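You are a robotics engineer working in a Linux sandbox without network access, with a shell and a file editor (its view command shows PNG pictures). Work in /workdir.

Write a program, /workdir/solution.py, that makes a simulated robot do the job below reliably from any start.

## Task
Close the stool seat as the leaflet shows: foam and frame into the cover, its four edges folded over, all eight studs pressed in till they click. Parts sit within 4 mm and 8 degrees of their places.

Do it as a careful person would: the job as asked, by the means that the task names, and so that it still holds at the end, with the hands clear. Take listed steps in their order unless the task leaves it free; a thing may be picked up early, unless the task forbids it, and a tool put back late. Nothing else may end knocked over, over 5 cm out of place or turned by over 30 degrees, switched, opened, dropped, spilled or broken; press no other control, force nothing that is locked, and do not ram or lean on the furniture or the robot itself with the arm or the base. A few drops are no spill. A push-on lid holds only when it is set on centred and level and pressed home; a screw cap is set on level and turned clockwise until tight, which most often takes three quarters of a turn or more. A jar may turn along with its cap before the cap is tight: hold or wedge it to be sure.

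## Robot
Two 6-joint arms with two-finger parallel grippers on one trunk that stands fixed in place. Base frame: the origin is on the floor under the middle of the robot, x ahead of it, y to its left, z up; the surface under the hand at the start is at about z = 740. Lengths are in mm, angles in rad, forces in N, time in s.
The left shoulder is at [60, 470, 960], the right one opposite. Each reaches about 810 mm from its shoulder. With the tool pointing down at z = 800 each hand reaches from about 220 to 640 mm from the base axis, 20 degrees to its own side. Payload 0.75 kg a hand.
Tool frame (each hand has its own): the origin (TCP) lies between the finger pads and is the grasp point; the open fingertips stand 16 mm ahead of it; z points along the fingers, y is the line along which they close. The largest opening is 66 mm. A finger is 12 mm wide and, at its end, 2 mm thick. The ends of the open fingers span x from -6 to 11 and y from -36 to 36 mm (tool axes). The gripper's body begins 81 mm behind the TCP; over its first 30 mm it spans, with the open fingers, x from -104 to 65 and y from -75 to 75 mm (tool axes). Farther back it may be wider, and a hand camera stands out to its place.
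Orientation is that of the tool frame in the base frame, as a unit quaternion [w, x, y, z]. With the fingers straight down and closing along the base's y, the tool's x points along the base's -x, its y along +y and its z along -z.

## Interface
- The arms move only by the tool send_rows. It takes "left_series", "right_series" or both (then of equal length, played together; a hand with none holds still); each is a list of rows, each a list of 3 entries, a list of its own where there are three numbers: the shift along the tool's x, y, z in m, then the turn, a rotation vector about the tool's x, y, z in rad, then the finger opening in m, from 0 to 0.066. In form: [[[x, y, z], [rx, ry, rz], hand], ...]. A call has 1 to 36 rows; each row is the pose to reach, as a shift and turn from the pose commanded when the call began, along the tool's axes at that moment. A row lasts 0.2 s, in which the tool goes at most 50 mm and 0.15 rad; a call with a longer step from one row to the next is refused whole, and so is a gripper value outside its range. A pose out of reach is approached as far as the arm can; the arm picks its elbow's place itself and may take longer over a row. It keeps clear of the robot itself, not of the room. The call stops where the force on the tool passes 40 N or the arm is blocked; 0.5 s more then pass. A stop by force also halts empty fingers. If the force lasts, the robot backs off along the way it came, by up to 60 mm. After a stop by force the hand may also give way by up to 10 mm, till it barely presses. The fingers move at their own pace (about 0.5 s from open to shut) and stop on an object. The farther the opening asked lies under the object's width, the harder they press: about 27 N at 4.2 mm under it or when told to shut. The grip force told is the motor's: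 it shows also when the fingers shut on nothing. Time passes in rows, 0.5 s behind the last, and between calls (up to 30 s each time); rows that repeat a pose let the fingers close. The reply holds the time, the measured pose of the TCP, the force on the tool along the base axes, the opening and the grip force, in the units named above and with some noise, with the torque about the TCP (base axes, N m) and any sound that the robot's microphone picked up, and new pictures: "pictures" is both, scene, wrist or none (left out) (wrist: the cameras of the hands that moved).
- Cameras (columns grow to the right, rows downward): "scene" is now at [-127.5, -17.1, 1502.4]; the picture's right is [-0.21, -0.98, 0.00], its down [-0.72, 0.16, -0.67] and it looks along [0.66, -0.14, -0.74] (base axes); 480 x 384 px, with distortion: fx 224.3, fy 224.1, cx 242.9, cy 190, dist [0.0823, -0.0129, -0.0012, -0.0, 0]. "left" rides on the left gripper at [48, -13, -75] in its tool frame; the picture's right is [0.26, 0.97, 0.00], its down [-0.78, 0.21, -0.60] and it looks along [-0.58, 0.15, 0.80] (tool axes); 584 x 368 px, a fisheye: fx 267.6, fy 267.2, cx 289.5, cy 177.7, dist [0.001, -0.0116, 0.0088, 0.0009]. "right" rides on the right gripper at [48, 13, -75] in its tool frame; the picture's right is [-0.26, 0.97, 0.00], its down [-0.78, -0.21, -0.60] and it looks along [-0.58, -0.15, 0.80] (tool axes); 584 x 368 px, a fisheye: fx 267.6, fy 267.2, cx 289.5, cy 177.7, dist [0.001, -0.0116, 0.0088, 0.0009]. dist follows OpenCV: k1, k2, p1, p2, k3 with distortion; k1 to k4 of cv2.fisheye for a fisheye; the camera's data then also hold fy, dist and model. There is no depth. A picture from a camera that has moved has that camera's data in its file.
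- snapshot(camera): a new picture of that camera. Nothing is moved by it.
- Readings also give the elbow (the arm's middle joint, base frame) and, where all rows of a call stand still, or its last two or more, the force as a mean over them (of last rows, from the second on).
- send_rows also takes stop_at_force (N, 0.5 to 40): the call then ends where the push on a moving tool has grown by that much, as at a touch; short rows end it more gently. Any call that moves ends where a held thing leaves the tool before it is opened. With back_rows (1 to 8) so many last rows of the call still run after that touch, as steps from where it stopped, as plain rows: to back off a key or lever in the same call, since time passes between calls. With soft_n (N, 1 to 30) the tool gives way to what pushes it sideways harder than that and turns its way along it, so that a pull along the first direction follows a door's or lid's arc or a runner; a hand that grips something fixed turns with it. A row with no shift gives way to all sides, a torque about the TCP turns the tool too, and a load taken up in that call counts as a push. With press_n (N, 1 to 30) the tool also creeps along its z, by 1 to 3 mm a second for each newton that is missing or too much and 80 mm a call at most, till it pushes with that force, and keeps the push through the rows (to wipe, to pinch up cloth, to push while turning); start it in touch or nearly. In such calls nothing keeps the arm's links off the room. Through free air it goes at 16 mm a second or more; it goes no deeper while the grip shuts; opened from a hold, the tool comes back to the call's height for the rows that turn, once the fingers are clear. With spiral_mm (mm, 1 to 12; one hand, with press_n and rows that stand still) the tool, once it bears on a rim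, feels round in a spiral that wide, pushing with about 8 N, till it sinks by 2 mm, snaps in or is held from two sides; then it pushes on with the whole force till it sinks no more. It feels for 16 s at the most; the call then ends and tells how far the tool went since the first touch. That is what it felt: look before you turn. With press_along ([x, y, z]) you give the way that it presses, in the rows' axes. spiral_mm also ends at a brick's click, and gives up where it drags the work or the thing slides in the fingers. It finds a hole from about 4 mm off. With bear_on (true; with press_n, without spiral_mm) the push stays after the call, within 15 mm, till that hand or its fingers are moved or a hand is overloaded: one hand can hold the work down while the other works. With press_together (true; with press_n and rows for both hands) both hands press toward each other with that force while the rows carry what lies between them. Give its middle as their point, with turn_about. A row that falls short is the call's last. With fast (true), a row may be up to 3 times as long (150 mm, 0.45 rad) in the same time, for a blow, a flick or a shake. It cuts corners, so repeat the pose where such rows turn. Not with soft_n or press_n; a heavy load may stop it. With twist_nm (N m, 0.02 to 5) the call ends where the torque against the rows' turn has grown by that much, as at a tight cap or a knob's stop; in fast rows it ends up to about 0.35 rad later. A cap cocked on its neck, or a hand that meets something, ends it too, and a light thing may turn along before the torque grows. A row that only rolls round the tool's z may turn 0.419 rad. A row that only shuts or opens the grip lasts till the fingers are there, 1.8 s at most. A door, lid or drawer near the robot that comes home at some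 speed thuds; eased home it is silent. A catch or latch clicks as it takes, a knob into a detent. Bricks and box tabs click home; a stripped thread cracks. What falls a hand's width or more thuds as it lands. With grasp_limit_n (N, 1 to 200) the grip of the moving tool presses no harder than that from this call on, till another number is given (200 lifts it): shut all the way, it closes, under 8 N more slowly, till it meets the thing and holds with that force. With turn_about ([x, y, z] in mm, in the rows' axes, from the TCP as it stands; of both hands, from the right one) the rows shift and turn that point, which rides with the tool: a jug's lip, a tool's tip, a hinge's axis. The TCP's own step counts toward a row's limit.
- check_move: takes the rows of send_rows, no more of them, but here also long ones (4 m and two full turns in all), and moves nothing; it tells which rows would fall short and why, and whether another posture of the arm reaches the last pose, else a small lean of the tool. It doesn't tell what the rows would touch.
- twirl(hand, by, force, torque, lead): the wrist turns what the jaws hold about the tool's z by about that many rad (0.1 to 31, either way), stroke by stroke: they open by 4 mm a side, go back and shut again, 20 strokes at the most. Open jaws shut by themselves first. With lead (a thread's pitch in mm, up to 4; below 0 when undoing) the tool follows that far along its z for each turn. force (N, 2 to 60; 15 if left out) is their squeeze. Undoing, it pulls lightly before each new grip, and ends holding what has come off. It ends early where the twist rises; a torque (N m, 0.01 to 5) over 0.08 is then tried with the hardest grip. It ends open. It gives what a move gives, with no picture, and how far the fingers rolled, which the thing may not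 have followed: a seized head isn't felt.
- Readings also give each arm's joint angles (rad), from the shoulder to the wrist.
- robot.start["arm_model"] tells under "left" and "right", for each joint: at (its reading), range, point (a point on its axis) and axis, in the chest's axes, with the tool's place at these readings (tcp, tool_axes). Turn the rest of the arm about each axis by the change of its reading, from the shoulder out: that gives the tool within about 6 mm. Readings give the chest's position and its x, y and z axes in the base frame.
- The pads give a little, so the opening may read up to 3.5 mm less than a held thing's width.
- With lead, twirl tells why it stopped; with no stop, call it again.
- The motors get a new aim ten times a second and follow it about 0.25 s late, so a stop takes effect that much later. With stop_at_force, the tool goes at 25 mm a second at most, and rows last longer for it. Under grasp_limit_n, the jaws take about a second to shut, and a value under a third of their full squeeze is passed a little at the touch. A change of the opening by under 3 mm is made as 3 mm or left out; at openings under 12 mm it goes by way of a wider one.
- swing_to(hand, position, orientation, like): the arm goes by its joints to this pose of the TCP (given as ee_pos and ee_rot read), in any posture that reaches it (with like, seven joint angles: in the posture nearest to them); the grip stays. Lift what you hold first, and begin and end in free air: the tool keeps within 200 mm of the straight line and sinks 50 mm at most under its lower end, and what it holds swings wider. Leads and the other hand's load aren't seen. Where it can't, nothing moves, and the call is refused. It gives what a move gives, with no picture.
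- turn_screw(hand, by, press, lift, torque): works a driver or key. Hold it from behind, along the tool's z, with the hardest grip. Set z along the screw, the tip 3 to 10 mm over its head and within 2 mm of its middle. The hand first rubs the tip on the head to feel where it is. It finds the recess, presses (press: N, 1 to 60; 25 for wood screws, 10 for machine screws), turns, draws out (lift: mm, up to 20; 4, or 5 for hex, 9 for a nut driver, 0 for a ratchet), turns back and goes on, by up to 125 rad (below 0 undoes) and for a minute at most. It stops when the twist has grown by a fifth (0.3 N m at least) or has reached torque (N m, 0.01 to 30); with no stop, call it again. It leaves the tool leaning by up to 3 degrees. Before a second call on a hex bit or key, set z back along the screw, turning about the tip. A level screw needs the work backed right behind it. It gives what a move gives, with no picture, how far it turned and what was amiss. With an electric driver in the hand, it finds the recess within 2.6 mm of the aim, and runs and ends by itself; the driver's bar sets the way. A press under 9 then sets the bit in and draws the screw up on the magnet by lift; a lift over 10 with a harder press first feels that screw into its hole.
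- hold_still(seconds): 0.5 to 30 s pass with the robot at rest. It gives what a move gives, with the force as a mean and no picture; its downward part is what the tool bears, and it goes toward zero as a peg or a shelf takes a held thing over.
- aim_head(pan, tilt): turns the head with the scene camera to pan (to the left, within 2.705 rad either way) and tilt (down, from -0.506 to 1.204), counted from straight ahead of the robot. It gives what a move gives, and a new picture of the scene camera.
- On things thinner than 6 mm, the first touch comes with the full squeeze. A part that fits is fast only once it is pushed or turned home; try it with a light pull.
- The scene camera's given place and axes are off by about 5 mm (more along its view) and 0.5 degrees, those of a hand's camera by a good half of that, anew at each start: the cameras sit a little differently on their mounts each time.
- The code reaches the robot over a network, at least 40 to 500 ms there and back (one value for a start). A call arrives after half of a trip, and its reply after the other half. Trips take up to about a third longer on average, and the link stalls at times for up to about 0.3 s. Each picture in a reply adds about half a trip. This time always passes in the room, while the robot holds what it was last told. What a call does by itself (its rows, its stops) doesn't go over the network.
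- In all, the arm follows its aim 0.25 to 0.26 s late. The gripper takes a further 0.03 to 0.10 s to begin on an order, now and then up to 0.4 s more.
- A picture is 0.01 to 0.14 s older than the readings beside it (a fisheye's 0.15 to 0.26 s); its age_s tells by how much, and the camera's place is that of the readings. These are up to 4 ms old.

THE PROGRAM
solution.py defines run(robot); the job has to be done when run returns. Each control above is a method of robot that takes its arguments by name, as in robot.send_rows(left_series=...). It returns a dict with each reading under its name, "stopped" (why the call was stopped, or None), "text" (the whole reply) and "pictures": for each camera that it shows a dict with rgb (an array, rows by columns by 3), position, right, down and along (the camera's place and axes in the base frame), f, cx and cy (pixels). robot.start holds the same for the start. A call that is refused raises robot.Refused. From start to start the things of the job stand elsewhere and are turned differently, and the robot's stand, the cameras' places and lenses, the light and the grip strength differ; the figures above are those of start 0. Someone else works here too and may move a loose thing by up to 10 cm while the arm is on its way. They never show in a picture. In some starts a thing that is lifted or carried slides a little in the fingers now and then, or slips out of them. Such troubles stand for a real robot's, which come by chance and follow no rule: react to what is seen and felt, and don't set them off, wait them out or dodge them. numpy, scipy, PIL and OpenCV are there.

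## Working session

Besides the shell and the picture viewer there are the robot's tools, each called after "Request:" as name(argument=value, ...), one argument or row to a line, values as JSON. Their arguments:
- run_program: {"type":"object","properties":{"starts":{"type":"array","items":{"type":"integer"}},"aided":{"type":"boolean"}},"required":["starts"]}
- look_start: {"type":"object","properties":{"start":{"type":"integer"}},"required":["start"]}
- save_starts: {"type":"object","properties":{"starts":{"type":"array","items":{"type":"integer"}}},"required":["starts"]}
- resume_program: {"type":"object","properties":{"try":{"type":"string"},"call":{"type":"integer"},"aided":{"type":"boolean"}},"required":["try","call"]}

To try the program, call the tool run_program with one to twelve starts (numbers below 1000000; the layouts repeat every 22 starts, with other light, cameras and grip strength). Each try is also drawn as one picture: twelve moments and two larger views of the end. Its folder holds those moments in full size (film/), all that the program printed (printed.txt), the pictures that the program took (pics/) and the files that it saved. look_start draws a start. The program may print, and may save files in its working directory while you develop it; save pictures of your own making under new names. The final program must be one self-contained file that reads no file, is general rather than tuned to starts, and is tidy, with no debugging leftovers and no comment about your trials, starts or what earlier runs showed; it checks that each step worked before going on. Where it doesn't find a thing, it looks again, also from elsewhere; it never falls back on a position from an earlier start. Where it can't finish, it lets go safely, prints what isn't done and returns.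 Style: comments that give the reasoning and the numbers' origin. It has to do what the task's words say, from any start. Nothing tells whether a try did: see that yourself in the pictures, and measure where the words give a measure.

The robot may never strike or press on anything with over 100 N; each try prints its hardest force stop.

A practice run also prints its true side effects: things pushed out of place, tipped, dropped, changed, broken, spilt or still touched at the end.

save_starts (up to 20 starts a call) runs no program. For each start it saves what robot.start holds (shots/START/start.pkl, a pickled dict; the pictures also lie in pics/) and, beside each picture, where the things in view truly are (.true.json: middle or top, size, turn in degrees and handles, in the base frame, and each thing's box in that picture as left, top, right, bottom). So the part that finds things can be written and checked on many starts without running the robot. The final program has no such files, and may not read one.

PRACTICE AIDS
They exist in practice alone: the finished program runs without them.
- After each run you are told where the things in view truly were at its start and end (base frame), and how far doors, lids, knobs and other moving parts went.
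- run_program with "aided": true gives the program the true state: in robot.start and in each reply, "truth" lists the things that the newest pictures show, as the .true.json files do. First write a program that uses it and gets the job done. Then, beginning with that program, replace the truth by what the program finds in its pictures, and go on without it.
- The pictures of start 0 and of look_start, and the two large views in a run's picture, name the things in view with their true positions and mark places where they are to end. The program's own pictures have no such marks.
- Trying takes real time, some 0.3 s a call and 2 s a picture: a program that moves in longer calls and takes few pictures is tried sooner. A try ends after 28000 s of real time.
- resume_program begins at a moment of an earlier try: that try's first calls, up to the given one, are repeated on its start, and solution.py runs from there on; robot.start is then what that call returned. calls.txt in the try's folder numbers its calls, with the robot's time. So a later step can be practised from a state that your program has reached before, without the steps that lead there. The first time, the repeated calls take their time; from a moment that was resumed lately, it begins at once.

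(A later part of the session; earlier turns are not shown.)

Request:
run_program(
  starts=[234,235,236,237,238,239,240,241,242,243,259,281],
)

```text
start 234: the program ran to its end; ended at 1726 s after 701 calls; force stops 0; side effects: none; picture: runs/083_start234/film.png
truly, at the start (base frame, mm): sewn seat cover middle [389.0, -16.0, 764.0], turned -84.0 degrees; cored foam cushion middle [362.0, 359.0, 760.0], turned -7.0 degrees; webbed stool frame middle [335.0, -348.0, 750.0], turned -3.0 degrees; seat stud middle [588.0, 136.0, 754.0], turned -154.0 degrees; seat stud middle [610.0, 261.0, 754.0], turned 48.0 degrees; seat stud middle [505.0, -201.0, 754.0], turned -27.0 degrees; seat stud middle [699.0, -370.0, 754.0], turned -91.0 degrees; right cover edge middle [407.0, -175.0, 790.0], turned to 132.0 degrees (shut 0.0, open 140.0); left cover edge middle [371.0, 144.0, 790.0], turned to 132.0 degrees (shut 0.0, open 140.0); front cover edge middle [244.0, -32.0, 790.0], turned to 132.0 degrees (shut 0.0, open 140.0); stud block middle [546.0, -360.0, 752.0], turned -90.0 degrees; back cover edge middle [533.0, 0.0, 790.0], turned to 132.0 degrees (shut 0.0, open 140.0); stud block middle [546.0, 300.0, 752.0], turned -90.0 degrees
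truly, at the end (base frame, mm): sewn seat cover middle [374.0, -1.0, 764.0], turned -91.0 degrees; cored foam cushion middle [374.0, -1.0, 764.0], turned -91.0 degrees; webbed stool frame middle [374.0, 0.0, 794.0], turned -91.0 degrees; seat stud middle [273.0, 72.0, 806.0], turned -110.0 degrees; seat stud middle [477.0, 69.0, 806.0], turned -38.0 degrees; seat stud middle [433.0, 116.0, 806.0], turned 21.0 degrees; seat stud middle [317.0, 118.0, 806.0], turned -75.0 degrees; seat stud middle [475.0, -71.0, 806.0], turned -99.0 degrees; seat stud middle [314.0, -116.0, 806.0], turned -7.0 degrees; seat stud middle [271.0, -68.0, 806.0], turned -26.0 degrees; seat stud middle [430.0, -118.0, 806.0], turned 23.0 degrees; stud block middle [546.0, -360.0, 752.0], turned -90.0 degrees; stud block middle [546.0, 300.0, 752.0], turned -90.0 degrees; left cover edge middle [376.0, 127.0, 803.0], turned to -0.0 degrees (shut 0.0, open 140.0); right cover edge middle [372.0, -128.0, 803.0], turned to -0.0 degrees (shut 0.0, open 140.0); notched rail middle [418.0, 785.0, 764.0], turned -90.0 degrees
truly, parts that move: right cover edge turns from 0 (shut) to 140 (open) degrees: 132 at the start, -0 to 132.7 on the way, -0 at the end; left cover edge turns from 0 (shut) to 140 (open) degrees: 132 at the start, -0 to 132.6 on the way, -0 at the end; front cover edge turns from 0 (shut) to 140 (open) degrees: 132 at the start, -0 to 132.3 on the way, -0 at the end; back cover edge turns from 0 (shut) to 140 (open) degrees: 132 at the start, -0 to 132.5 on the way, -0 at the end
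setting a stud: no free hole is within the left arm's reach
setting a stud: no free hole is within the left arm's reach
setting a stud: no free hole is within the left arm's reach

start 235: the program ran to its end; ended at 1506 s after 708 calls; force stops 0; side effects: none; picture: runs/083_start235/film.png
truly, at the start (base frame, mm): sewn seat cover middle [376.0, -30.0, 764.0], turned -94.0 degrees; cored foam cushion middle [357.0, 315.0, 760.0], turned 89.0 degrees; webbed stool frame middle [341.0, -367.0, 750.0], turned 6.0 degrees; seat stud middle [593.0, 389.0, 754.0], turned 105.0 degrees; seat stud middle [671.0, 228.0, 754.0], turned 83.0 degrees; seat stud middle [726.0, 245.0, 754.0], turned -38.0 degrees; seat stud middle [519.0, 317.0, 762.0], turned 18.0 degrees; seat stud middle [699.0, -440.0, 754.0], turned 5.0 degrees; seat stud middle [599.0, -124.0, 754.0], turned 7.0 degrees; left cover edge middle [387.0, 130.0, 790.0], turned to 132.0 degrees (shut 0.0, open 140.0); right cover edge middle [364.0, -190.0, 790.0], turned to 132.0 degrees (shut 0.0, open 140.0); front cover edge middle [230.0, -19.0, 790.0], turned to 132.0 degrees (shut 0.0, open 140.0); back cover edge middle [521.0, -40.0, 790.0], turned to 132.0 degrees (shut 0.0, open 140.0); stud block middle [546.0, -360.0, 752.0], turned -90.0 degrees; stud block middle [543.0, 311.0, 752.0], turned -89.0 degrees
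truly, at the end (base frame, mm): sewn seat cover middle [366.0, 6.0, 764.0], turned -90.0 degrees; cored foam cushion middle [368.0, 5.0, 764.0], turned -90.0 degrees; webbed stool frame middle [367.0, 7.0, 794.0], turned 90.0 degrees; seat stud middle [469.0, 77.0, 806.0], turned 104.0 degrees; seat stud middle [309.0, 125.0, 806.0], turned 116.0 degrees; seat stud middle [265.0, 78.0, 806.0], turned -149.0 degrees; seat stud middle [425.0, 124.0, 806.0], turned 153.0 degrees; seat stud middle [265.0, -62.0, 806.0], turned -40.0 degrees; seat stud middle [469.0, -63.0, 806.0], turned 39.0 degrees; seat stud middle [425.0, -110.0, 806.0], turned -39.0 degrees; seat stud middle [309.0, -109.0, 806.0], turned -88.0 degrees; stud block middle [546.0, -360.0, 752.0], turned -90.0 degrees; stud block middle [543.0, 311.0, 752.0], turned -89.0 degrees; left cover edge middle [366.0, 134.0, 803.0], turned to -0.0 degrees (shut 0.0, open 140.0); right cover edge middle [366.0, -121.0, 803.0], turned to -0.0 degrees (shut 0.0, open 140.0); notched rail middle [418.0, 785.0, 764.0], turned -90.0 degrees
truly, parts that move: left cover edge turns from 0 (shut) to 140 (open) degrees: 132 at the start, -0 to 132.6 on the way, -0 at the end; right cover edge turns from 0 (shut) to 140 (open) degrees: 132 at the start, -0 to 132.7 on the way, -0 at the end; front cover edge turns from 0 (shut) to 140 (open) degrees: 132 at the start, -0 to 132.3 on the way, -0 at the end; back cover edge turns from 0 (shut) to 140 (open) degrees: 132 at the start, -0 to 132.5 on the way, -0 at the end
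setting a stud: a stud is not where it was

start 236: the program ran to its end; ended at 1488 s after 730 calls; force stops 0; side effects: none; picture: runs/083_start236/film.png
truly, at the start (base frame, mm): sewn seat cover middle [376.0, -111.0, 764.0], turned -96.0 degrees; cored foam cushion middle [393.0, 264.0, 760.0], turned -10.0 degrees; webbed stool frame middle [384.0, -453.0, 750.0], turned 3.0 degrees; seat stud middle [663.0, 184.0, 754.0], turned 111.0 degrees; seat stud middle [605.0, 386.0, 754.0], turned -105.0 degrees; seat stud middle [720.0, 262.0, 754.0], turned -171.0 degrees; seat stud middle [548.0, 32.0, 754.0], turned 126.0 degrees; seat stud middle [786.0, -364.0, 754.0], turned -153.0 degrees; seat stud middle [648.0, -202.0, 754.0], turned -116.0 degrees; seat stud middle [581.0, -557.0, 754.0], turned 165.0 degrees; seat stud middle [736.0, -414.0, 754.0], turned 89.0 degrees; right cover edge middle [360.0, -271.0, 790.0], turned to 132.1 degrees (shut 0.0, open 140.0); notched rail middle [468.0, 735.0, 764.0], turned -90.0 degrees; long cleat middle [403.0, 822.0, 746.0], turned -90.0 degrees; back cover edge middle [521.0, -126.0, 790.0], turned to 132.1 degrees (shut 0.0, open 140.0); front cover edge middle [232.0, -96.0, 790.0], turned to 132.1 degrees (shut 0.0, open 140.0)
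truly, at the end (base frame, mm): sewn seat cover middle [377.0, -5.0, 764.0], turned -88.0 degrees; cored foam cushion middle [378.0, -3.0, 764.0], turned 91.0 degrees; webbed stool frame middle [377.0, -4.0, 794.0], turned 91.0 degrees; seat stud middle [274.0, 64.0, 806.0], turned 110.0 degrees; seat stud middle [317.0, 112.0, 806.0], turned -47.0 degrees; seat stud middle [433.0, 114.0, 806.0], turned -160.0 degrees; seat stud middle [478.0, 68.0, 806.0], turned -173.0 degrees; seat stud middle [438.0, -120.0, 806.0], turned -171.0 degrees; seat stud middle [322.0, -122.0, 806.0], turned -20.0 degrees; seat stud middle [481.0, -72.0, 806.0], turned 52.0 degrees; seat stud middle [277.0, -76.0, 806.0], turned 117.0 degrees; stud block middle [596.0, -410.0, 752.0], turned -90.0 degrees; right cover edge middle [381.0, -133.0, 803.0], turned to -0.0 degrees (shut 0.0, open 140.0); left cover edge middle [374.0, 123.0, 803.0], turned to -0.0 degrees (shut 0.0, open 140.0); notched rail middle [468.0, 735.0, 764.0], turned -90.0 degrees; stud block middle [596.0, 250.0, 752.0], turned -90.0 degrees
truly, parts that move: right cover edge turns from 0 (shut) to 140 (open) degrees: 132.1 at the start, -0 to 132.8 on the way, -0 at the end; back cover edge turns from 0 (shut) to 140 (open) degrees: 132.1 at the start, -0 to 132.6 on the way, -0 at the end; front cover edge turns from 0 (shut) to 140 (open) degrees: 132.1 at the start, -0 to 132.5 on the way, -0 at the end; left cover edge turns from 0 (shut) to 140 (open) degrees: 132.1 at the start, -0 to 132.7 on the way, -0 at the end
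setting a stud: a stud is not where it was
setting a stud: a stud is harder to get at than it seemed

start 237: the program ran to its end; ended at 1424 s after 712 calls; force stops 0; side effects: none; picture: runs/083_start237/film.png
truly, at the start (base frame, mm): sewn seat cover middle [393.0, -86.0, 764.0], turned -93.0 degrees; cored foam cushion middle [376.0, 311.0, 760.0], turned -1.0 degrees; webbed stool frame middle [399.0, -381.0, 750.0], turned -4.0 degrees; seat stud middle [668.0, 301.0, 754.0], turned -17.0 degrees; seat stud middle [730.0, 242.0, 754.0], turned -15.0 degrees; seat stud middle [749.0, -305.0, 754.0], turned 87.0 degrees; seat stud middle [681.0, -281.0, 754.0], turned 63.0 degrees; seat stud middle [579.0, -253.0, 754.0], turned -41.0 degrees; right cover edge middle [384.0, -247.0, 790.0], turned to 132.0 degrees (shut 0.0, open 140.0); left cover edge middle [402.0, 74.0, 790.0], turned to 132.0 degrees (shut 0.0, open 140.0); front cover edge middle [248.0, -79.0, 790.0], turned to 132.0 degrees (shut 0.0, open 140.0); back cover edge middle [538.0, -94.0, 790.0], turned to 132.0 degrees (shut 0.0, open 140.0); stud block middle [596.0, 240.0, 752.0], turned -96.0 degrees; stud block middle [596.0, -410.0, 752.0], turned -90.0 degrees
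truly, at the end (base frame, mm): sewn seat cover middle [375.0, 9.0, 764.0], turned -88.0 degrees; cored foam cushion middle [376.0, 7.0, 764.0], turned -88.0 degrees; webbed stool frame middle [376.0, 10.0, 794.0], turned 92.0 degrees; seat stud middle [475.0, 83.0, 806.0], turned -53.0 degrees; seat stud middle [437.0, -106.0, 806.0], turned 124.0 degrees; seat stud middle [430.0, 128.0, 806.0], turned 149.0 degrees; seat stud middle [314.0, 125.0, 806.0], turned -107.0 degrees; seat stud middle [276.0, -63.0, 806.0], turned 89.0 degrees; seat stud middle [272.0, 77.0, 806.0], turned 168.0 degrees; seat stud middle [480.0, -57.0, 806.0], turned 84.0 degrees; seat stud middle [321.0, -109.0, 806.0], turned -108.0 degrees; stud block middle [596.0, -410.0, 752.0], turned -90.0 degrees; left cover edge middle [372.0, 137.0, 803.0], turned to -0.0 degrees (shut 0.0, open 140.0); right cover edge middle [379.0, -119.0, 803.0], turned to -0.0 degrees (shut 0.0, open 140.0); notched rail middle [468.0, 735.0, 764.0], turned -90.0 degrees; stud block middle [594.0, 240.0, 752.0], turned -96.0 degrees
truly, parts that move: right cover edge turns from 0 (shut) to 140 (open) degrees: 132 at the start, -0 to 132.7 on the way, -0 at the end; left cover edge turns from 0 (shut) to 140 (open) degrees: 132 at the start, -0 to 132.6 on the way, -0 at the end; front cover edge turns from 0 (shut) to 140 (open) degrees: 132 at the start, -0 to 132.3 on the way, -0 at the end; back cover edge turns from 0 (shut) to 140 (open) degrees: 132 at the start, -0 to 132.5 on the way, -0 at the end

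start 238: the program ran to its end; ended at 1543 s after 634 calls; force stops 0; side effects: none; picture: runs/083_start238/film.png
truly, at the start (base frame, mm): sewn seat cover middle [371.0, -11.0, 764.0], turned -95.0 degrees; cored foam cushion middle [361.0, 351.0, 760.0], turned 2.0 degrees; webbed stool frame middle [331.0, -330.0, 750.0], turned -5.0 degrees; seat stud middle [673.0, 202.0, 754.0], turned 88.0 degrees; seat stud middle [495.0, 190.0, 754.0], turned 13.0 degrees; seat stud middle [612.0, 186.0, 754.0], turned -65.0 degrees; seat stud middle [519.0, -237.0, 754.0], turned 46.0 degrees; seat stud middle [709.0, -472.0, 754.0], turned 165.0 degrees; seat stud middle [652.0, -375.0, 754.0], turned -142.0 degrees; seat stud middle [645.0, -454.0, 754.0], turned 35.0 degrees; right cover edge middle [358.0, -171.0, 790.0], turned to 132.0 degrees (shut 0.0, open 140.0); left cover edge middle [384.0, 149.0, 790.0], turned to 132.0 degrees (shut 0.0, open 140.0); front cover edge middle [226.0, 1.0, 790.0], turned to 132.0 degrees (shut 0.0, open 140.0); back cover edge middle [516.0, -23.0, 790.0], turned to 132.0 degrees (shut 0.0, open 140.0); stud block middle [546.0, -360.0, 752.0], turned -90.0 degrees; stud block middle [546.0, 300.0, 752.0], turned -90.0 degrees
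truly, at the end (base frame, mm): sewn seat cover middle [377.0, -15.0, 764.0], turned -91.0 degrees; cored foam cushion middle [379.0, -13.0, 764.0], turned -91.0 degrees; webbed stool frame middle [377.0, -15.0, 794.0], turned -91.0 degrees; seat stud middle [320.0, 103.0, 806.0], turned -112.0 degrees; seat stud middle [480.0, 54.0, 806.0], turned 53.0 degrees; seat stud middle [276.0, 56.0, 806.0], turned 6.0 degrees; seat stud middle [436.0, 102.0, 806.0], turned -69.0 degrees; seat stud middle [318.0, -131.0, 806.0], turned 69.0 degrees; seat stud middle [478.0, -86.0, 806.0], turned -151.0 degrees; seat stud middle [434.0, -132.0, 806.0], turned -100.0 degrees; seat stud middle [274.0, -84.0, 806.0], turned 100.0 degrees; stud block middle [546.0, -360.0, 752.0], turned -90.0 degrees; stud block middle [546.0, 300.0, 752.0], turned -90.0 degrees; right cover edge middle [376.0, -143.0, 803.0], turned to -0.0 degrees (shut 0.0, open 140.0); left cover edge middle [379.0, 113.0, 803.0], turned to -0.0 degrees (shut 0.0, open 140.0); notched rail middle [418.0, 785.0, 764.0], turned -90.0 degrees
truly, parts that move: right cover edge turns from 0 (shut) to 140 (open) degrees: 132 at the start, -0 to 132.7 on the way, -0 at the end; left cover edge turns from 0 (shut) to 140 (open) degrees: 132 at the start, -0 to 132.6 on the way, -0 at the end; front cover edge turns from 0 (shut) to 140 (open) degrees: 132 at the start, -0 to 132.3 on the way, -0 at the end; back cover edge turns from 0 (shut) to 140 (open) degrees: 132 at the start, -0 to 132.5 on the way, -0 at the end

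start 239: the program ran to its end; ended at 1722 s after 823 calls; force stops 0; side effects: none; picture: runs/083_start239/film.png
truly, at the start (base frame, mm): sewn seat cover middle [394.0, -64.0, 764.0], turned -92.0 degrees; cored foam cushion middle [386.0, 315.0, 760.0], turned 6.0 degrees; webbed stool frame middle [381.0, -400.0, 750.0], turned -1.0 degrees; seat stud middle [719.0, 290.0, 754.0], turned 99.0 degrees; seat stud middle [594.0, 190.0, 754.0], turned -132.0 degrees; seat stud middle [595.0, 210.0, 754.0], turned -169.0 degrees; seat stud middle [778.0, -376.0, 754.0], turned -76.0 degrees; seat stud middle [594.0, -143.0, 754.0], turned -81.0 degrees; seat stud middle [695.0, -337.0, 754.0], turned 34.0 degrees; seat stud middle [572.0, -187.0, 754.0], turned -25.0 degrees; left cover edge middle [401.0, 96.0, 790.0], turned to 132.0 degrees (shut 0.0, open 140.0); right cover edge middle [387.0, -224.0, 790.0], turned to 132.0 degrees (shut 0.0, open 140.0); front cover edge middle [249.0, -58.0, 790.0], turned to 132.0 degrees (shut 0.0, open 140.0); back cover edge middle [540.0, -70.0, 790.0], turned to 132.0 degrees (shut 0.0, open 140.0); stud block middle [596.0, -360.0, 752.0], turned -90.0 degrees; stud block middle [587.0, 348.0, 752.0], turned -86.0 degrees
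truly, at the end (base frame, mm): sewn seat cover middle [369.0, 0.0, 764.0], turned -91.0 degrees; cored foam cushion middle [368.0, 0.0, 764.0], turned -91.0 degrees; webbed stool frame middle [370.0, 0.0, 794.0], turned 89.0 degrees; seat stud middle [313.0, 118.0, 806.0], turned 101.0 degrees; seat stud middle [269.0, 72.0, 806.0], turned -175.0 degrees; seat stud middle [473.0, 68.0, 806.0], turned -21.0 degrees; seat stud middle [429.0, 116.0, 806.0], turned 0.0 degrees; seat stud middle [471.0, -72.0, 806.0], turned 47.0 degrees; seat stud middle [267.0, -68.0, 806.0], turned -132.0 degrees; seat stud middle [426.0, -118.0, 806.0], turned 36.0 degrees; seat stud middle [310.0, -116.0, 806.0], turned -94.0 degrees; stud block middle [586.0, 349.0, 752.0], turned -86.0 degrees; left cover edge middle [371.0, 128.0, 803.0], turned to -0.0 degrees (shut 0.0, open 140.0); right cover edge middle [367.0, -128.0, 803.0], turned to -0.0 degrees (shut 0.0, open 140.0); stud block middle [596.0, -360.0, 752.0], turned -90.0 degrees; notched rail middle [468.0, 785.0, 764.0], turned -90.0 degrees
truly, parts that move: left cover edge turns from 0 (shut) to 140 (open) degrees: 132 at the start, -0 to 132.6 on the way, -0 at the end; right cover edge turns from 0 (shut) to 140 (open) degrees: 132 at the start, -0 to 132.7 on the way, -0 at the end; front cover edge turns from 0 (shut) to 140 (open) degrees: 132 at the start, -0 to 132.8 on the way, -0 at the end; back cover edge turns from 0 (shut) to 140 (open) degrees: 132 at the start, -0 to 132.5 on the way, -0 at the end
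putting the foam in: the fingers missed the foam
setting a stud: a stud is not where it was

start 240: the program ran to its end; ended at 1601 s after 679 calls; force stops 0; side effects: none; picture: runs/083_start240/film.png
truly, at the start (base frame, mm): sewn seat cover middle [390.0, -34.0, 764.0], turned -99.0 degrees; cored foam cushion middle [405.0, 402.0, 760.0], turned -94.0 degrees; webbed stool frame middle [405.0, -381.0, 750.0], turned 8.0 degrees; seat stud middle [452.0, 216.0, 754.0], turned 157.0 degrees; seat stud middle [667.0, 305.0, 754.0], turned 153.0 degrees; seat stud middle [600.0, 149.0, 754.0], turned 174.0 degrees; seat stud middle [379.0, 170.0, 754.0], turned 76.0 degrees; seat stud middle [614.0, -200.0, 754.0], turned 155.0 degrees; seat stud middle [728.0, -321.0, 754.0], turned 148.0 degrees; right cover edge middle [366.0, -192.0, 790.0], turned to 132.0 degrees (shut 0.0, open 140.0); front cover edge middle [246.0, -12.0, 790.0], turned to 132.0 degrees (shut 0.0, open 140.0); back cover edge middle [534.0, -55.0, 790.0], turned to 132.0 degrees (shut 0.0, open 140.0); left cover edge middle [414.0, 125.0, 790.0], turned to 132.0 degrees (shut 0.0, open 140.0); stud block middle [596.0, -360.0, 752.0], turned -90.0 degrees
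truly, at the end (base frame, mm): sewn seat cover middle [370.0, -1.0, 764.0], turned -91.0 degrees; cored foam cushion middle [369.0, -3.0, 764.0], turned -91.0 degrees; webbed stool frame middle [369.0, 0.0, 794.0], turned -91.0 degrees; seat stud middle [268.0, 71.0, 806.0], turned 120.0 degrees; seat stud middle [472.0, 69.0, 806.0], turned 125.0 degrees; seat stud middle [428.0, 116.0, 806.0], turned -143.0 degrees; seat stud middle [312.0, 118.0, 806.0], turned -178.0 degrees; seat stud middle [310.0, -116.0, 806.0], turned -16.0 degrees; seat stud middle [266.0, -69.0, 806.0], turned -148.0 degrees; seat stud middle [426.0, -118.0, 806.0], turned 28.0 degrees; seat stud middle [470.0, -71.0, 806.0], turned 141.0 degrees; right cover edge middle [368.0, -129.0, 803.0], turned to -0.0 degrees (shut 0.0, open 140.0); stud block middle [596.0, -360.0, 752.0], turned -90.0 degrees; left cover edge middle [371.0, 127.0, 803.0], turned to -0.0 degrees (shut 0.0, open 140.0); stud block middle [596.0, 300.0, 752.0], turned -90.0 degrees; notched rail middle [468.0, 785.0, 764.0], turned -90.0 degrees
truly, parts that move: right cover edge turns from 0 (shut) to 140 (open) degrees: 132 at the start, -0 to 132.6 on the way, -0 at the end; front cover edge turns from 0 (shut) to 140 (open) degrees: 132 at the start, -0 to 132.2 on the way, -0 at the end; back cover edge turns from 0 (shut) to 140 (open) degrees: 132 at the start, -0 to 132.4 on the way, -0 at the end; left cover edge turns from 0 (shut) to 140 (open) degrees: 132 at the start, -0 to 132.5 on the way, -0 at the end

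start 241: the program ran to its end; ended at 1865 s after 812 calls; force stops 0; side effects: none; picture: runs/083_start241/film.png
truly, at the start (base frame, mm): sewn seat cover middle [391.0, -12.0, 764.0], turned -84.0 degrees; cored foam cushion middle [345.0, 299.0, 760.0], turned 2.0 degrees; webbed stool frame middle [353.0, -422.0, 750.0], turned -6.0 degrees; seat stud middle [605.0, 427.0, 754.0], turned -163.0 degrees; seat stud middle [637.0, 193.0, 754.0], turned -29.0 degrees; seat stud middle [554.0, 176.0, 754.0], turned 102.0 degrees; seat stud middle [514.0, 408.0, 754.0], turned -123.0 degrees; seat stud middle [611.0, -283.0, 754.0], turned -115.0 degrees; seat stud middle [608.0, -399.0, 754.0], turned 77.0 degrees; seat stud middle [610.0, -496.0, 754.0], turned 34.0 degrees; seat stud middle [574.0, -115.0, 754.0], turned 177.0 degrees; left cover edge middle [374.0, 147.0, 790.0], turned to 132.0 degrees (shut 0.0, open 140.0); right cover edge middle [408.0, -172.0, 790.0], turned to 132.0 degrees (shut 0.0, open 140.0); front cover edge middle [246.0, -28.0, 790.0], turned to 132.0 degrees (shut 0.0, open 140.0); back cover edge middle [536.0, 3.0, 790.0], turned to 132.0 degrees (shut 0.0, open 140.0); stud block middle [546.0, -360.0, 752.0], turned -90.0 degrees
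truly, at the end (base frame, mm): sewn seat cover middle [372.0, -3.0, 764.0], turned -90.0 degrees; cored foam cushion middle [371.0, -2.0, 764.0], turned -90.0 degrees; webbed stool frame middle [371.0, -3.0, 794.0], turned 90.0 degrees; seat stud middle [429.0, 114.0, 806.0], turned 165.0 degrees; seat stud middle [473.0, 67.0, 806.0], turned -39.0 degrees; seat stud middle [269.0, 67.0, 806.0], turned 70.0 degrees; seat stud middle [313.0, 114.0, 806.0], turned -58.0 degrees; seat stud middle [473.0, -73.0, 806.0], turned -51.0 degrees; seat stud middle [269.0, -73.0, 806.0], turned 137.0 degrees; seat stud middle [429.0, -120.0, 806.0], turned -168.0 degrees; seat stud middle [313.0, -120.0, 806.0], turned 112.0 degrees; stud block middle [546.0, -360.0, 752.0], turned -90.0 degrees; right cover edge middle [372.0, -131.0, 803.0], turned to -0.0 degrees (shut 0.0, open 140.0); stud block middle [546.0, 300.0, 752.0], turned -90.0 degrees; left cover edge middle [372.0, 125.0, 803.0], turned to -0.0 degrees (shut 0.0, open 140.0); notched rail middle [418.0, 785.0, 764.0], turned -90.0 degrees
truly, parts that move: left cover edge turns from 0 (shut) to 140 (open) degrees: 132 at the start, -0 to 132.6 on the way, -0 at the end; right cover edge turns from 0 (shut) to 140 (open) degrees: 132 at the start, -0 to 132.7 on the way, -0 at the end; front cover edge turns from 0 (shut) to 140 (open) degrees: 132 at the start, -0 to 132.3 on the way, -0 at the end; back cover edge turns from 0 (shut) to 140 (open) degrees: 132 at the start, -0 to 132.5 on the way, -0 at the end
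setting a stud: a stud is not in its hole
setting a stud: a stud is not where it was
pressing a stud: a stud is not in its hole
setting a stud: a stud is not where it was
pressing a stud: a stud is not in its hole
setting a stud: a stud is not where it was

start 242: the program ran to its end; ended at 1705 s after 870 calls; force stops 1, the hardest at 40 N; side effects: none; picture: runs/083_start242/film.png
truly, at the start (base frame, mm): sewn seat cover middle [382.0, -153.0, 764.0], turned -88.0 degrees; cored foam cushion middle [388.0, 230.0, 760.0], turned 6.0 degrees; webbed stool frame middle [395.0, -487.0, 750.0], turned -13.0 degrees; seat stud middle [641.0, 48.0, 754.0], turned -8.0 degrees; seat stud middle [635.0, 193.0, 754.0], turned 98.0 degrees; seat stud middle [711.0, 295.0, 754.0], turned 6.0 degrees; seat stud middle [688.0, -388.0, 754.0], turned 44.0 degrees; seat stud middle [622.0, -252.0, 754.0], turned 161.0 degrees; seat stud middle [734.0, -474.0, 754.0], turned -68.0 degrees; seat stud middle [643.0, -310.0, 754.0], turned 178.0 degrees; right cover edge middle [389.0, -313.0, 790.0], turned to 132.0 degrees (shut 0.0, open 140.0); left cover edge middle [375.0, 7.0, 790.0], turned to 132.0 degrees (shut 0.0, open 140.0); front cover edge middle [236.0, -159.0, 790.0], turned to 132.0 degrees (shut 0.0, open 140.0); back cover edge middle [527.0, -147.0, 790.0], turned to 132.0 degrees (shut 0.0, open 140.0); stud block middle [596.0, 200.0, 752.0], turned -90.0 degrees; stud block middle [596.0, -460.0, 752.0], turned -90.0 degrees
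truly, at the end (base frame, mm): sewn seat cover middle [370.0, 2.0, 764.0], turned -89.0 degrees; cored foam cushion middle [370.0, 4.0, 764.0], turned -89.0 degrees; webbed stool frame middle [371.0, 2.0, 794.0], turned 91.0 degrees; seat stud middle [311.0, 118.0, 806.0], turned 8.0 degrees; seat stud middle [427.0, 119.0, 806.0], turned -145.0 degrees; seat stud middle [472.0, 73.0, 806.0], turned 178.0 degrees; seat stud middle [268.0, 70.0, 806.0], turned -109.0 degrees; seat stud middle [430.0, -115.0, 806.0], turned 15.0 degrees; seat stud middle [269.0, -70.0, 806.0], turned 118.0 degrees; seat stud middle [473.0, -67.0, 806.0], turned -76.0 degrees; seat stud middle [314.0, -116.0, 806.0], turned -129.0 degrees; left cover edge middle [369.0, 130.0, 803.0], turned to -0.0 degrees (shut 0.0, open 140.0); stud block middle [596.0, -460.0, 752.0], turned -90.0 degrees; notched rail middle [468.0, 685.0, 764.0], turned -90.0 degrees; right cover edge middle [372.0, -126.0, 803.0], turned to -0.0 degrees (shut 0.0, open 140.0); long cleat middle [403.0, 772.0, 746.0], turned -90.0 degrees
truly, parts that move: right cover edge turns from 0 (shut) to 140 (open) degrees: 132 at the start, -0 to 132.8 on the way, -0 at the end; left cover edge turns from 0 (shut) to 140 (open) degrees: 132 at the start, -0 to 132.7 on the way, -0 at the end; front cover edge turns from 0 (shut) to 140 (open) degrees: 132 at the start, -0 to 132.4 on the way, -0 at the end; back cover edge turns from 0 (shut) to 140 (open) degrees: 132 at the start, 0 to 132.6 on the way, -0 at the end
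setting a stud: a stud is not where it was
setting a stud: an eyelet does not show
setting a stud: an eyelet does not show
pressing a stud: the right arm was stopped: stopped in row 2 (right hand): the force on the tool passed its limit at 40 N (the readings are from after the stop); the commanded pose is now the measured one

start 243: the program ran to its end; ended at 1427 s after 740 calls; force stops 0; side effects: none; picture: runs/083_start243/film.png
truly, at the start (base frame, mm): sewn seat cover middle [418.0, -10.0, 764.0], turned -86.0 degrees; cored foam cushion middle [391.0, 292.0, 760.0], turned -1.0 degrees; webbed stool frame middle [409.0, -328.0, 750.0], turned -2.0 degrees; seat stud middle [709.0, 429.0, 754.0], turned 121.0 degrees; seat stud middle [667.0, 335.0, 754.0], turned 110.0 degrees; seat stud middle [640.0, 139.0, 754.0], turned 66.0 degrees; seat stud middle [565.0, 259.0, 754.0], turned -17.0 degrees; seat stud middle [580.0, -196.0, 754.0], turned -95.0 degrees; seat stud middle [713.0, -410.0, 754.0], turned 43.0 degrees; right cover edge middle [428.0, -170.0, 790.0], turned to 132.0 degrees (shut 0.0, open 140.0); left cover edge middle [409.0, 151.0, 790.0], turned to 132.0 degrees (shut 0.0, open 140.0); front cover edge middle [273.0, -19.0, 790.0], turned to 132.0 degrees (shut 0.0, open 140.0); back cover edge middle [564.0, -1.0, 790.0], turned to 132.0 degrees (shut 0.0, open 140.0); stud block middle [596.0, -360.0, 752.0], turned -90.0 degrees; stud block middle [596.0, 300.0, 752.0], turned -90.0 degrees; leaflet middle [791.0, -132.0, 873.0], turned -87.0 degrees
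truly, at the end (base frame, mm): sewn seat cover middle [364.0, 7.0, 764.0], turned -89.0 degrees; cored foam cushion middle [365.0, 7.0, 764.0], turned -88.0 degrees; webbed stool frame middle [363.0, 8.0, 794.0], turned -89.0 degrees; seat stud middle [463.0, 80.0, 806.0], turned 140.0 degrees; seat stud middle [418.0, 126.0, 806.0], turned 169.0 degrees; seat stud middle [259.0, 75.0, 806.0], turned -16.0 degrees; seat stud middle [302.0, 123.0, 806.0], turned -18.0 degrees; seat stud middle [467.0, -60.0, 806.0], turned 35.0 degrees; seat stud middle [263.0, -65.0, 806.0], turned 32.0 degrees; seat stud middle [308.0, -111.0, 806.0], turned -160.0 degrees; seat stud middle [424.0, -108.0, 806.0], turned 157.0 degrees; stud block middle [596.0, -360.0, 752.0], turned -90.0 degrees; left cover edge middle [361.0, 135.0, 803.0], turned to -0.0 degrees (shut 0.0, open 140.0); right cover edge middle [367.0, -121.0, 803.0], turned to -0.0 degrees (shut 0.0, open 140.0); stud block middle [596.0, 300.0, 752.0], turned -90.0 degrees; notched rail middle [468.0, 785.0, 764.0], turned -90.0 degrees
truly, parts that move: right cover edge turns from 0 (shut) to 140 (open) degrees: 132 at the start, -0 to 132.6 on the way, -0 at the end; left cover edge turns from 0 (shut) to 140 (open) degrees: 132 at the start, -0 to 132.6 on the way, -0 at the end; front cover edge turns from 0 (shut) to 140 (open) degrees: 132 at the start, -0 to 132.3 on the way, -0 at the end; back cover edge turns from 0 (shut) to 140 (open) degrees: 132 at the start, -0 to 132.5 on the way, -0 at the end
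putting the foam in: the fingers missed the foam
setting a stud: a stud is harder to get at than it seemed

start 259: the program ran to its end; ended at 1459 s after 718 calls; force stops 0; side effects: none; picture: runs/083_start259/film.png
truly, at the start (base frame, mm): sewn seat cover middle [393.0, -86.0, 764.0], turned -93.0 degrees; cored foam cushion middle [376.0, 311.0, 760.0], turned -1.0 degrees; webbed stool frame middle [399.0, -381.0, 750.0], turned -4.0 degrees; seat stud middle [668.0, 301.0, 754.0], turned -17.0 degrees; seat stud middle [532.0, 281.0, 754.0], turned 28.0 degrees; seat stud middle [730.0, 242.0, 754.0], turned -15.0 degrees; seat stud middle [594.0, -541.0, 754.0], turned 13.0 degrees; seat stud middle [749.0, -305.0, 754.0], turned 87.0 degrees; seat stud middle [681.0, -281.0, 754.0], turned 63.0 degrees; seat stud middle [579.0, -253.0, 754.0], turned -41.0 degrees; left cover edge middle [402.0, 74.0, 790.0], turned to 132.0 degrees (shut 0.0, open 140.0); right cover edge middle [384.0, -247.0, 790.0], turned to 132.0 degrees (shut 0.0, open 140.0); front cover edge middle [248.0, -79.0, 790.0], turned to 132.0 degrees (shut 0.0, open 140.0); back cover edge middle [538.0, -94.0, 790.0], turned to 132.0 degrees (shut 0.0, open 140.0); stud block middle [596.0, -410.0, 752.0], turned -90.0 degrees; stud block middle [596.0, 240.0, 752.0], turned -96.0 degrees
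truly, at the end (base frame, mm): sewn seat cover middle [374.0, 6.0, 764.0], turned -90.0 degrees; cored foam cushion middle [375.0, 7.0, 764.0], turned -90.0 degrees; webbed stool frame middle [374.0, 7.0, 794.0], turned 90.0 degrees; seat stud middle [272.0, 77.0, 806.0], turned -151.0 degrees; seat stud middle [476.0, 77.0, 806.0], turned 82.0 degrees; seat stud middle [432.0, 124.0, 806.0], turned 144.0 degrees; seat stud middle [316.0, 124.0, 806.0], turned 10.0 degrees; seat stud middle [272.0, -63.0, 806.0], turned -173.0 degrees; seat stud middle [476.0, -63.0, 806.0], turned 143.0 degrees; seat stud middle [432.0, -110.0, 806.0], turned 118.0 degrees; seat stud middle [316.0, -110.0, 806.0], turned -7.0 degrees; stud block middle [596.0, -410.0, 752.0], turned -90.0 degrees; right cover edge middle [373.0, -122.0, 803.0], turned to -0.0 degrees (shut 0.0, open 140.0); left cover edge middle [374.0, 134.0, 803.0], turned to -0.0 degrees (shut 0.0, open 140.0); notched rail middle [468.0, 735.0, 764.0], turned -90.0 degrees; stud block middle [595.0, 239.0, 752.0], turned -96.0 degrees
truly, parts that move: left cover edge turns from 0 (shut) to 140 (open) degrees: 132 at the start, -0 to 132.6 on the way, -0 at the end; right cover edge turns from 0 (shut) to 140 (open) degrees: 132 at the start, -0 to 132.7 on the way, -0 at the end; front cover edge turns from 0 (shut) to 140 (open) degrees: 132 at the start, -0 to 132.3 on the way, -0 at the end; back cover edge turns from 0 (shut) to 140 (open) degrees: 132 at the start, -0 to 132.5 on the way, -0 at the end
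setting a stud: a stud is not where it was

start 281: the program ran to its end; ended at 1897 s after 783 calls; force stops 0; side effects: none; picture: runs/083_start281/film.png
truly, at the start (base frame, mm): sewn seat cover middle [393.0, -86.0, 764.0], turned -93.0 degrees; cored foam cushion middle [376.0, 311.0, 760.0], turned -1.0 degrees; webbed stool frame middle [399.0, -381.0, 750.0], turned -4.0 degrees; seat stud middle [532.0, 281.0, 754.0], turned 28.0 degrees; seat stud middle [749.0, -305.0, 754.0], turned 87.0 degrees; seat stud middle [681.0, -281.0, 754.0], turned 63.0 degrees; seat stud middle [579.0, -253.0, 754.0], turned -41.0 degrees; notched rail middle [468.0, 735.0, 764.0], turned -90.0 degrees; long cleat middle [403.0, 822.0, 746.0], turned -90.0 degrees; right cover edge middle [384.0, -247.0, 790.0], turned to 132.0 degrees (shut 0.0, open 140.0); front cover edge middle [248.0, -79.0, 790.0], turned to 132.0 degrees (shut 0.0, open 140.0); back cover edge middle [538.0, -94.0, 790.0], turned to 132.0 degrees (shut 0.0, open 140.0); left cover edge middle [402.0, 74.0, 790.0], turned to 132.0 degrees (shut 0.0, open 140.0); stud block middle [596.0, -410.0, 752.0], turned -90.0 degrees
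truly, at the end (base frame, mm): sewn seat cover middle [372.0, 5.0, 764.0], turned -90.0 degrees; cored foam cushion middle [373.0, 4.0, 764.0], turned -90.0 degrees; webbed stool frame middle [372.0, 5.0, 794.0], turned -90.0 degrees; seat stud middle [270.0, 75.0, 806.0], turned -131.0 degrees; seat stud middle [270.0, -65.0, 806.0], turned 149.0 degrees; seat stud middle [474.0, 75.0, 806.0], turned -153.0 degrees; seat stud middle [430.0, 122.0, 806.0], turned -79.0 degrees; seat stud middle [314.0, 122.0, 806.0], turned 154.0 degrees; seat stud middle [474.0, -65.0, 806.0], turned 145.0 degrees; seat stud middle [430.0, -112.0, 806.0], turned 117.0 degrees; seat stud middle [314.0, -112.0, 806.0], turned -7.0 degrees; stud block middle [596.0, -410.0, 752.0], turned -90.0 degrees; right cover edge middle [372.0, -123.0, 803.0], turned to -0.0 degrees (shut 0.0, open 140.0); left cover edge middle [373.0, 133.0, 803.0], turned to -0.0 degrees (shut 0.0, open 140.0); notched rail middle [468.0, 735.0, 764.0], turned -90.0 degrees; stud block middle [595.0, 239.0, 752.0], turned -96.0 degrees
truly, parts that move: right cover edge turns from 0 (shut) to 140 (open) degrees: 132 at the start, -0 to 132.8 on the way, -0 at the end; front cover edge turns from 0 (shut) to 140 (open) degrees: 132 at the start, -0 to 132.4 on the way, -0 at the end; back cover edge turns from 0 (shut) to 140 (open) degrees: 132 at the start, -0 to 132.6 on the way, -0 at the end; left cover edge turns from 0 (shut) to 140 (open) degrees: 132 at the start, -0 to 132.7 on the way, -0 at the end
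putting the frame in: the frame is not where it was
setting a stud: a stud is not in its hole
setting a stud: a stud is not where it was
setting a stud: a stud is not where it was
setting a stud: a stud is not where it was
setting a stud: a stud is not where it was
```

```bash
cd /workdir && for s in 239 243; do echo == $s; grep -n swing runs/083_start$s/calls.txt | head -6 | tr '\n' ';'; echo; ls runs/083_start$s/pics | grep png | sed -n 30,60p | tr '\n' ' '; echo; done; grep -h "grip -> .* 0 " runs/06[4-8]_*/trace.txt runs/07[15]_*/trace.txt | head -0; for r in runs/06[4-8]_* runs/07[15]_*; do grep -A12 "take_part foam" $r/trace.txt | grep "grip -> .* 0 " | awk '{printf "%s ",$6}'; done; echo
```

```text
== 239
3:3 5.3 s swing_to;5:5 9.8 s swing_to;100:100 261.4 s swing_to;102:102 267.3 s swing_to;405:405 905.9 s swing_to;407:407 911.2 s swing_to;
074_right.png 077_left.png 079_left.png 082_right.png 084_left.png 085_scene.png 089_left.png 097_scene.png 099_left.png 100_scene.png 111_scene.png 114_right.png 115_scene.png 117_right.png 118_scene.png 128_scene.png 129_scene.png 132_left.png 135_left.png 146_right.png 154_right.png 158_right.png 160_right.png 166_scene.png 168_right.png 170_right.png 180_left.png 186_left.png 190_left.png 192_left.png 200_right.png 
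== 243
3:3 4.8 s swing_to;5:5 9.4 s swing_to;89:89 227.5 s swing_to;91:91 232.9 s swing_to;379:379 792.7 s swing_to;381:381 798.2 s swing_to;
073_right.png 077_left.png 080_right.png 084_left.png 086_right.png 087_scene.png 091_right.png 099_scene.png 102_right.png 103_scene.png 106_right.png 107_scene.png 116_scene.png 117_scene.png 120_left.png 126_left.png 136_right.png 141_right.png 151_right.png 153_right.png 159_scene.png 161_right.png 164_right.png 174_left.png 185_left.png 195_left.png 198_left.png 205_left.png 223_left.png 228_right.png 239_scene.png 
26.0 26.2 25.7 25.5 24.5 24.5 23.9 27.0 26.2 25.2 25.7 26.8 24.6 25.5 24.2 24.1 24.5 24.6 24.3 24.1 25.5 26.2 26.7 25.5 24.4 25.4 25.2 24.1 24.8 24.8 24.1 24.3 24.6 27.0 25.7 24.4 26.9 25.3 25.5 27.6 25.5 26.1 24.6 24.5 26.2 24.6 23.9 26.5 24.3 26.6 25.4 26.4 24.6 23.9 25.8 24.1 23.9 24.3 25.9 
```

```bash
cd /workdir && ls runs/083_start239/pics | grep png | sed -n 33,42p | tr '\n' ' '; sed -n 84,101p runs/083_start239/calls.txt | tr '\n' ';'; echo; sed -n 76,90p runs/083_start243/calls.txt | tr '\n' ';'; python3 - <<'E'
import cv2,numpy as np,glob
def sheet(run,names,out):
    ims=[]
    for n in names:
        im=cv2.imread(f'/workdir/runs/{run}/pics/{n}.png'); im=cv2.resize(im,(470,300)); cv2.putText(im,n,(3,14),0,.5,(0,255,255)); ims.append(im)
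    return np.hstack(ims)
a=sheet('083_start239',['089_left','097_scene','099_left'],0); b=sheet('083_start243',['080_right','084_left','086_right'],0)
cv2.imwrite('/workdir/view/a.png',np.vstack([a,b]))
E
```

```text
082_right.png 084_left.png 085_scene.png 089_left.png 097_scene.png 099_left.png 100_scene.png 111_scene.png 114_right.png 115_scene.png 84 228.8 s send_rows;85 231.9 s send_rows;86 237.1 s send_rows;87 237.3 s snapshot;88 239.7 s send_rows;89 244.7 s send_rows;90 245.8 s send_rows;91 246.3 s snapshot;92 248.9 s send_rows;93 250.0 s send_rows;94 250.5 s snapshot;95 252.1 s send_rows;96 253.3 s send_rows;97 255.8 s send_rows;98 257.3 s send_rows;99 260.5 s send_rows;100 261.4 s swing_to;101 266.3 s send_rows;
76 206.7 s snapshot;77 208.6 s send_rows;78 213.2 s send_rows;79 214.1 s send_rows;80 214.5 s snapshot;81 216.9 s send_rows;82 217.9 s send_rows;83 218.8 s send_rows;84 219.1 s snapshot;85 220.4 s send_rows;86 222.6 s send_rows;87 224.0 s send_rows;88 226.8 s send_rows;89 227.5 s swing_to;90 232.1 s send_rows;
```

View /workdir/view/a.png

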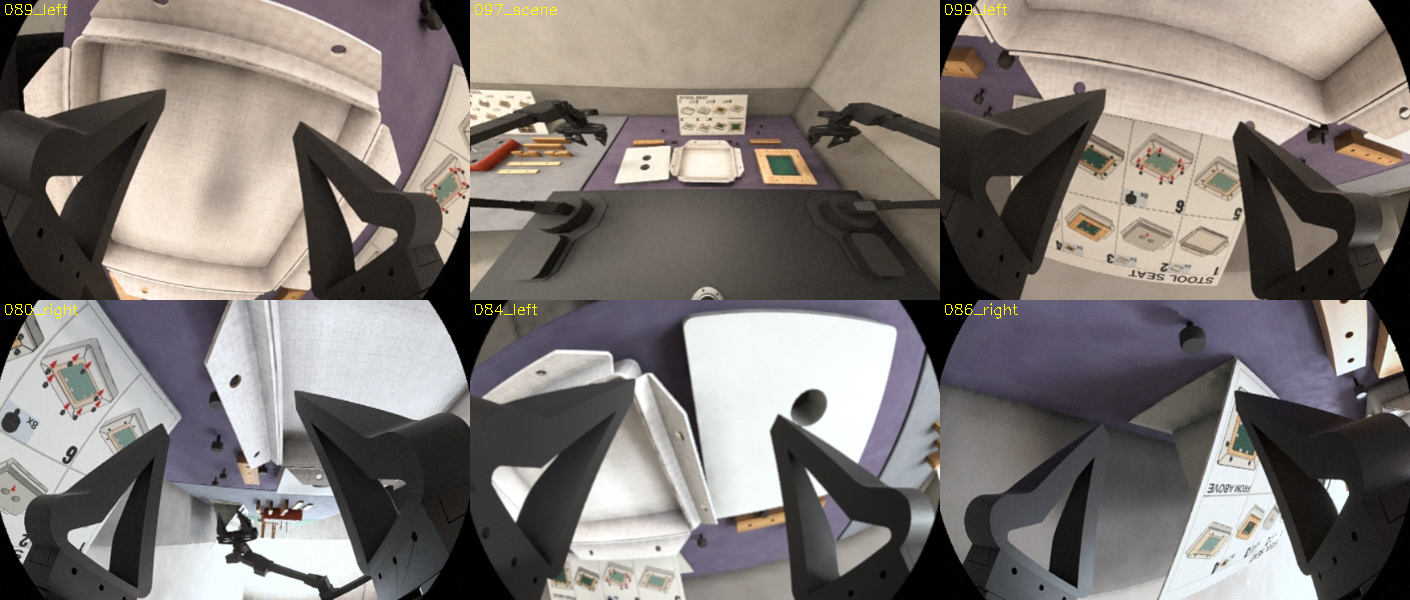

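```bash
cd /workdir && cat runs/083_start239/pics/114_right.json | cut -c1-600; echo; python3 - <<'E'
import cv2,numpy as np,glob
def sheet(run,names):
    ims=[]
    for n in names:
        im=cv2.imread(f'/workdir/runs/{run}/pics/{n}.png'); im=cv2.resize(im,(380,250)); cv2.putText(im,n,(3,14),0,.5,(0,255,255)); ims.append(im)
    return np.hstack(ims)
a=sheet('083_start239',['114_right','117_right','132_left','135_left']); b=sheet('083_start243',['102_right','106_right','120_left','126_left'])
cv2.imwrite('/workdir/view/a.png',np.vstack([a,b]))
E
```

```text
{"position": [383.7, -292.9, 895.0], "right": [0.9614, -0.2631, 0.0818], "down": [-0.2089, -0.5026, 0.839], "along": [-0.1795, -0.8235, -0.5381], "f": 267.6, "cx": 289.5, "cy": 177.7, "fy": 267.2, "dist": [0.001, -0.0116, 0.0088, 0.0009], "model": "fisheye", "age_s": 0.207}
```

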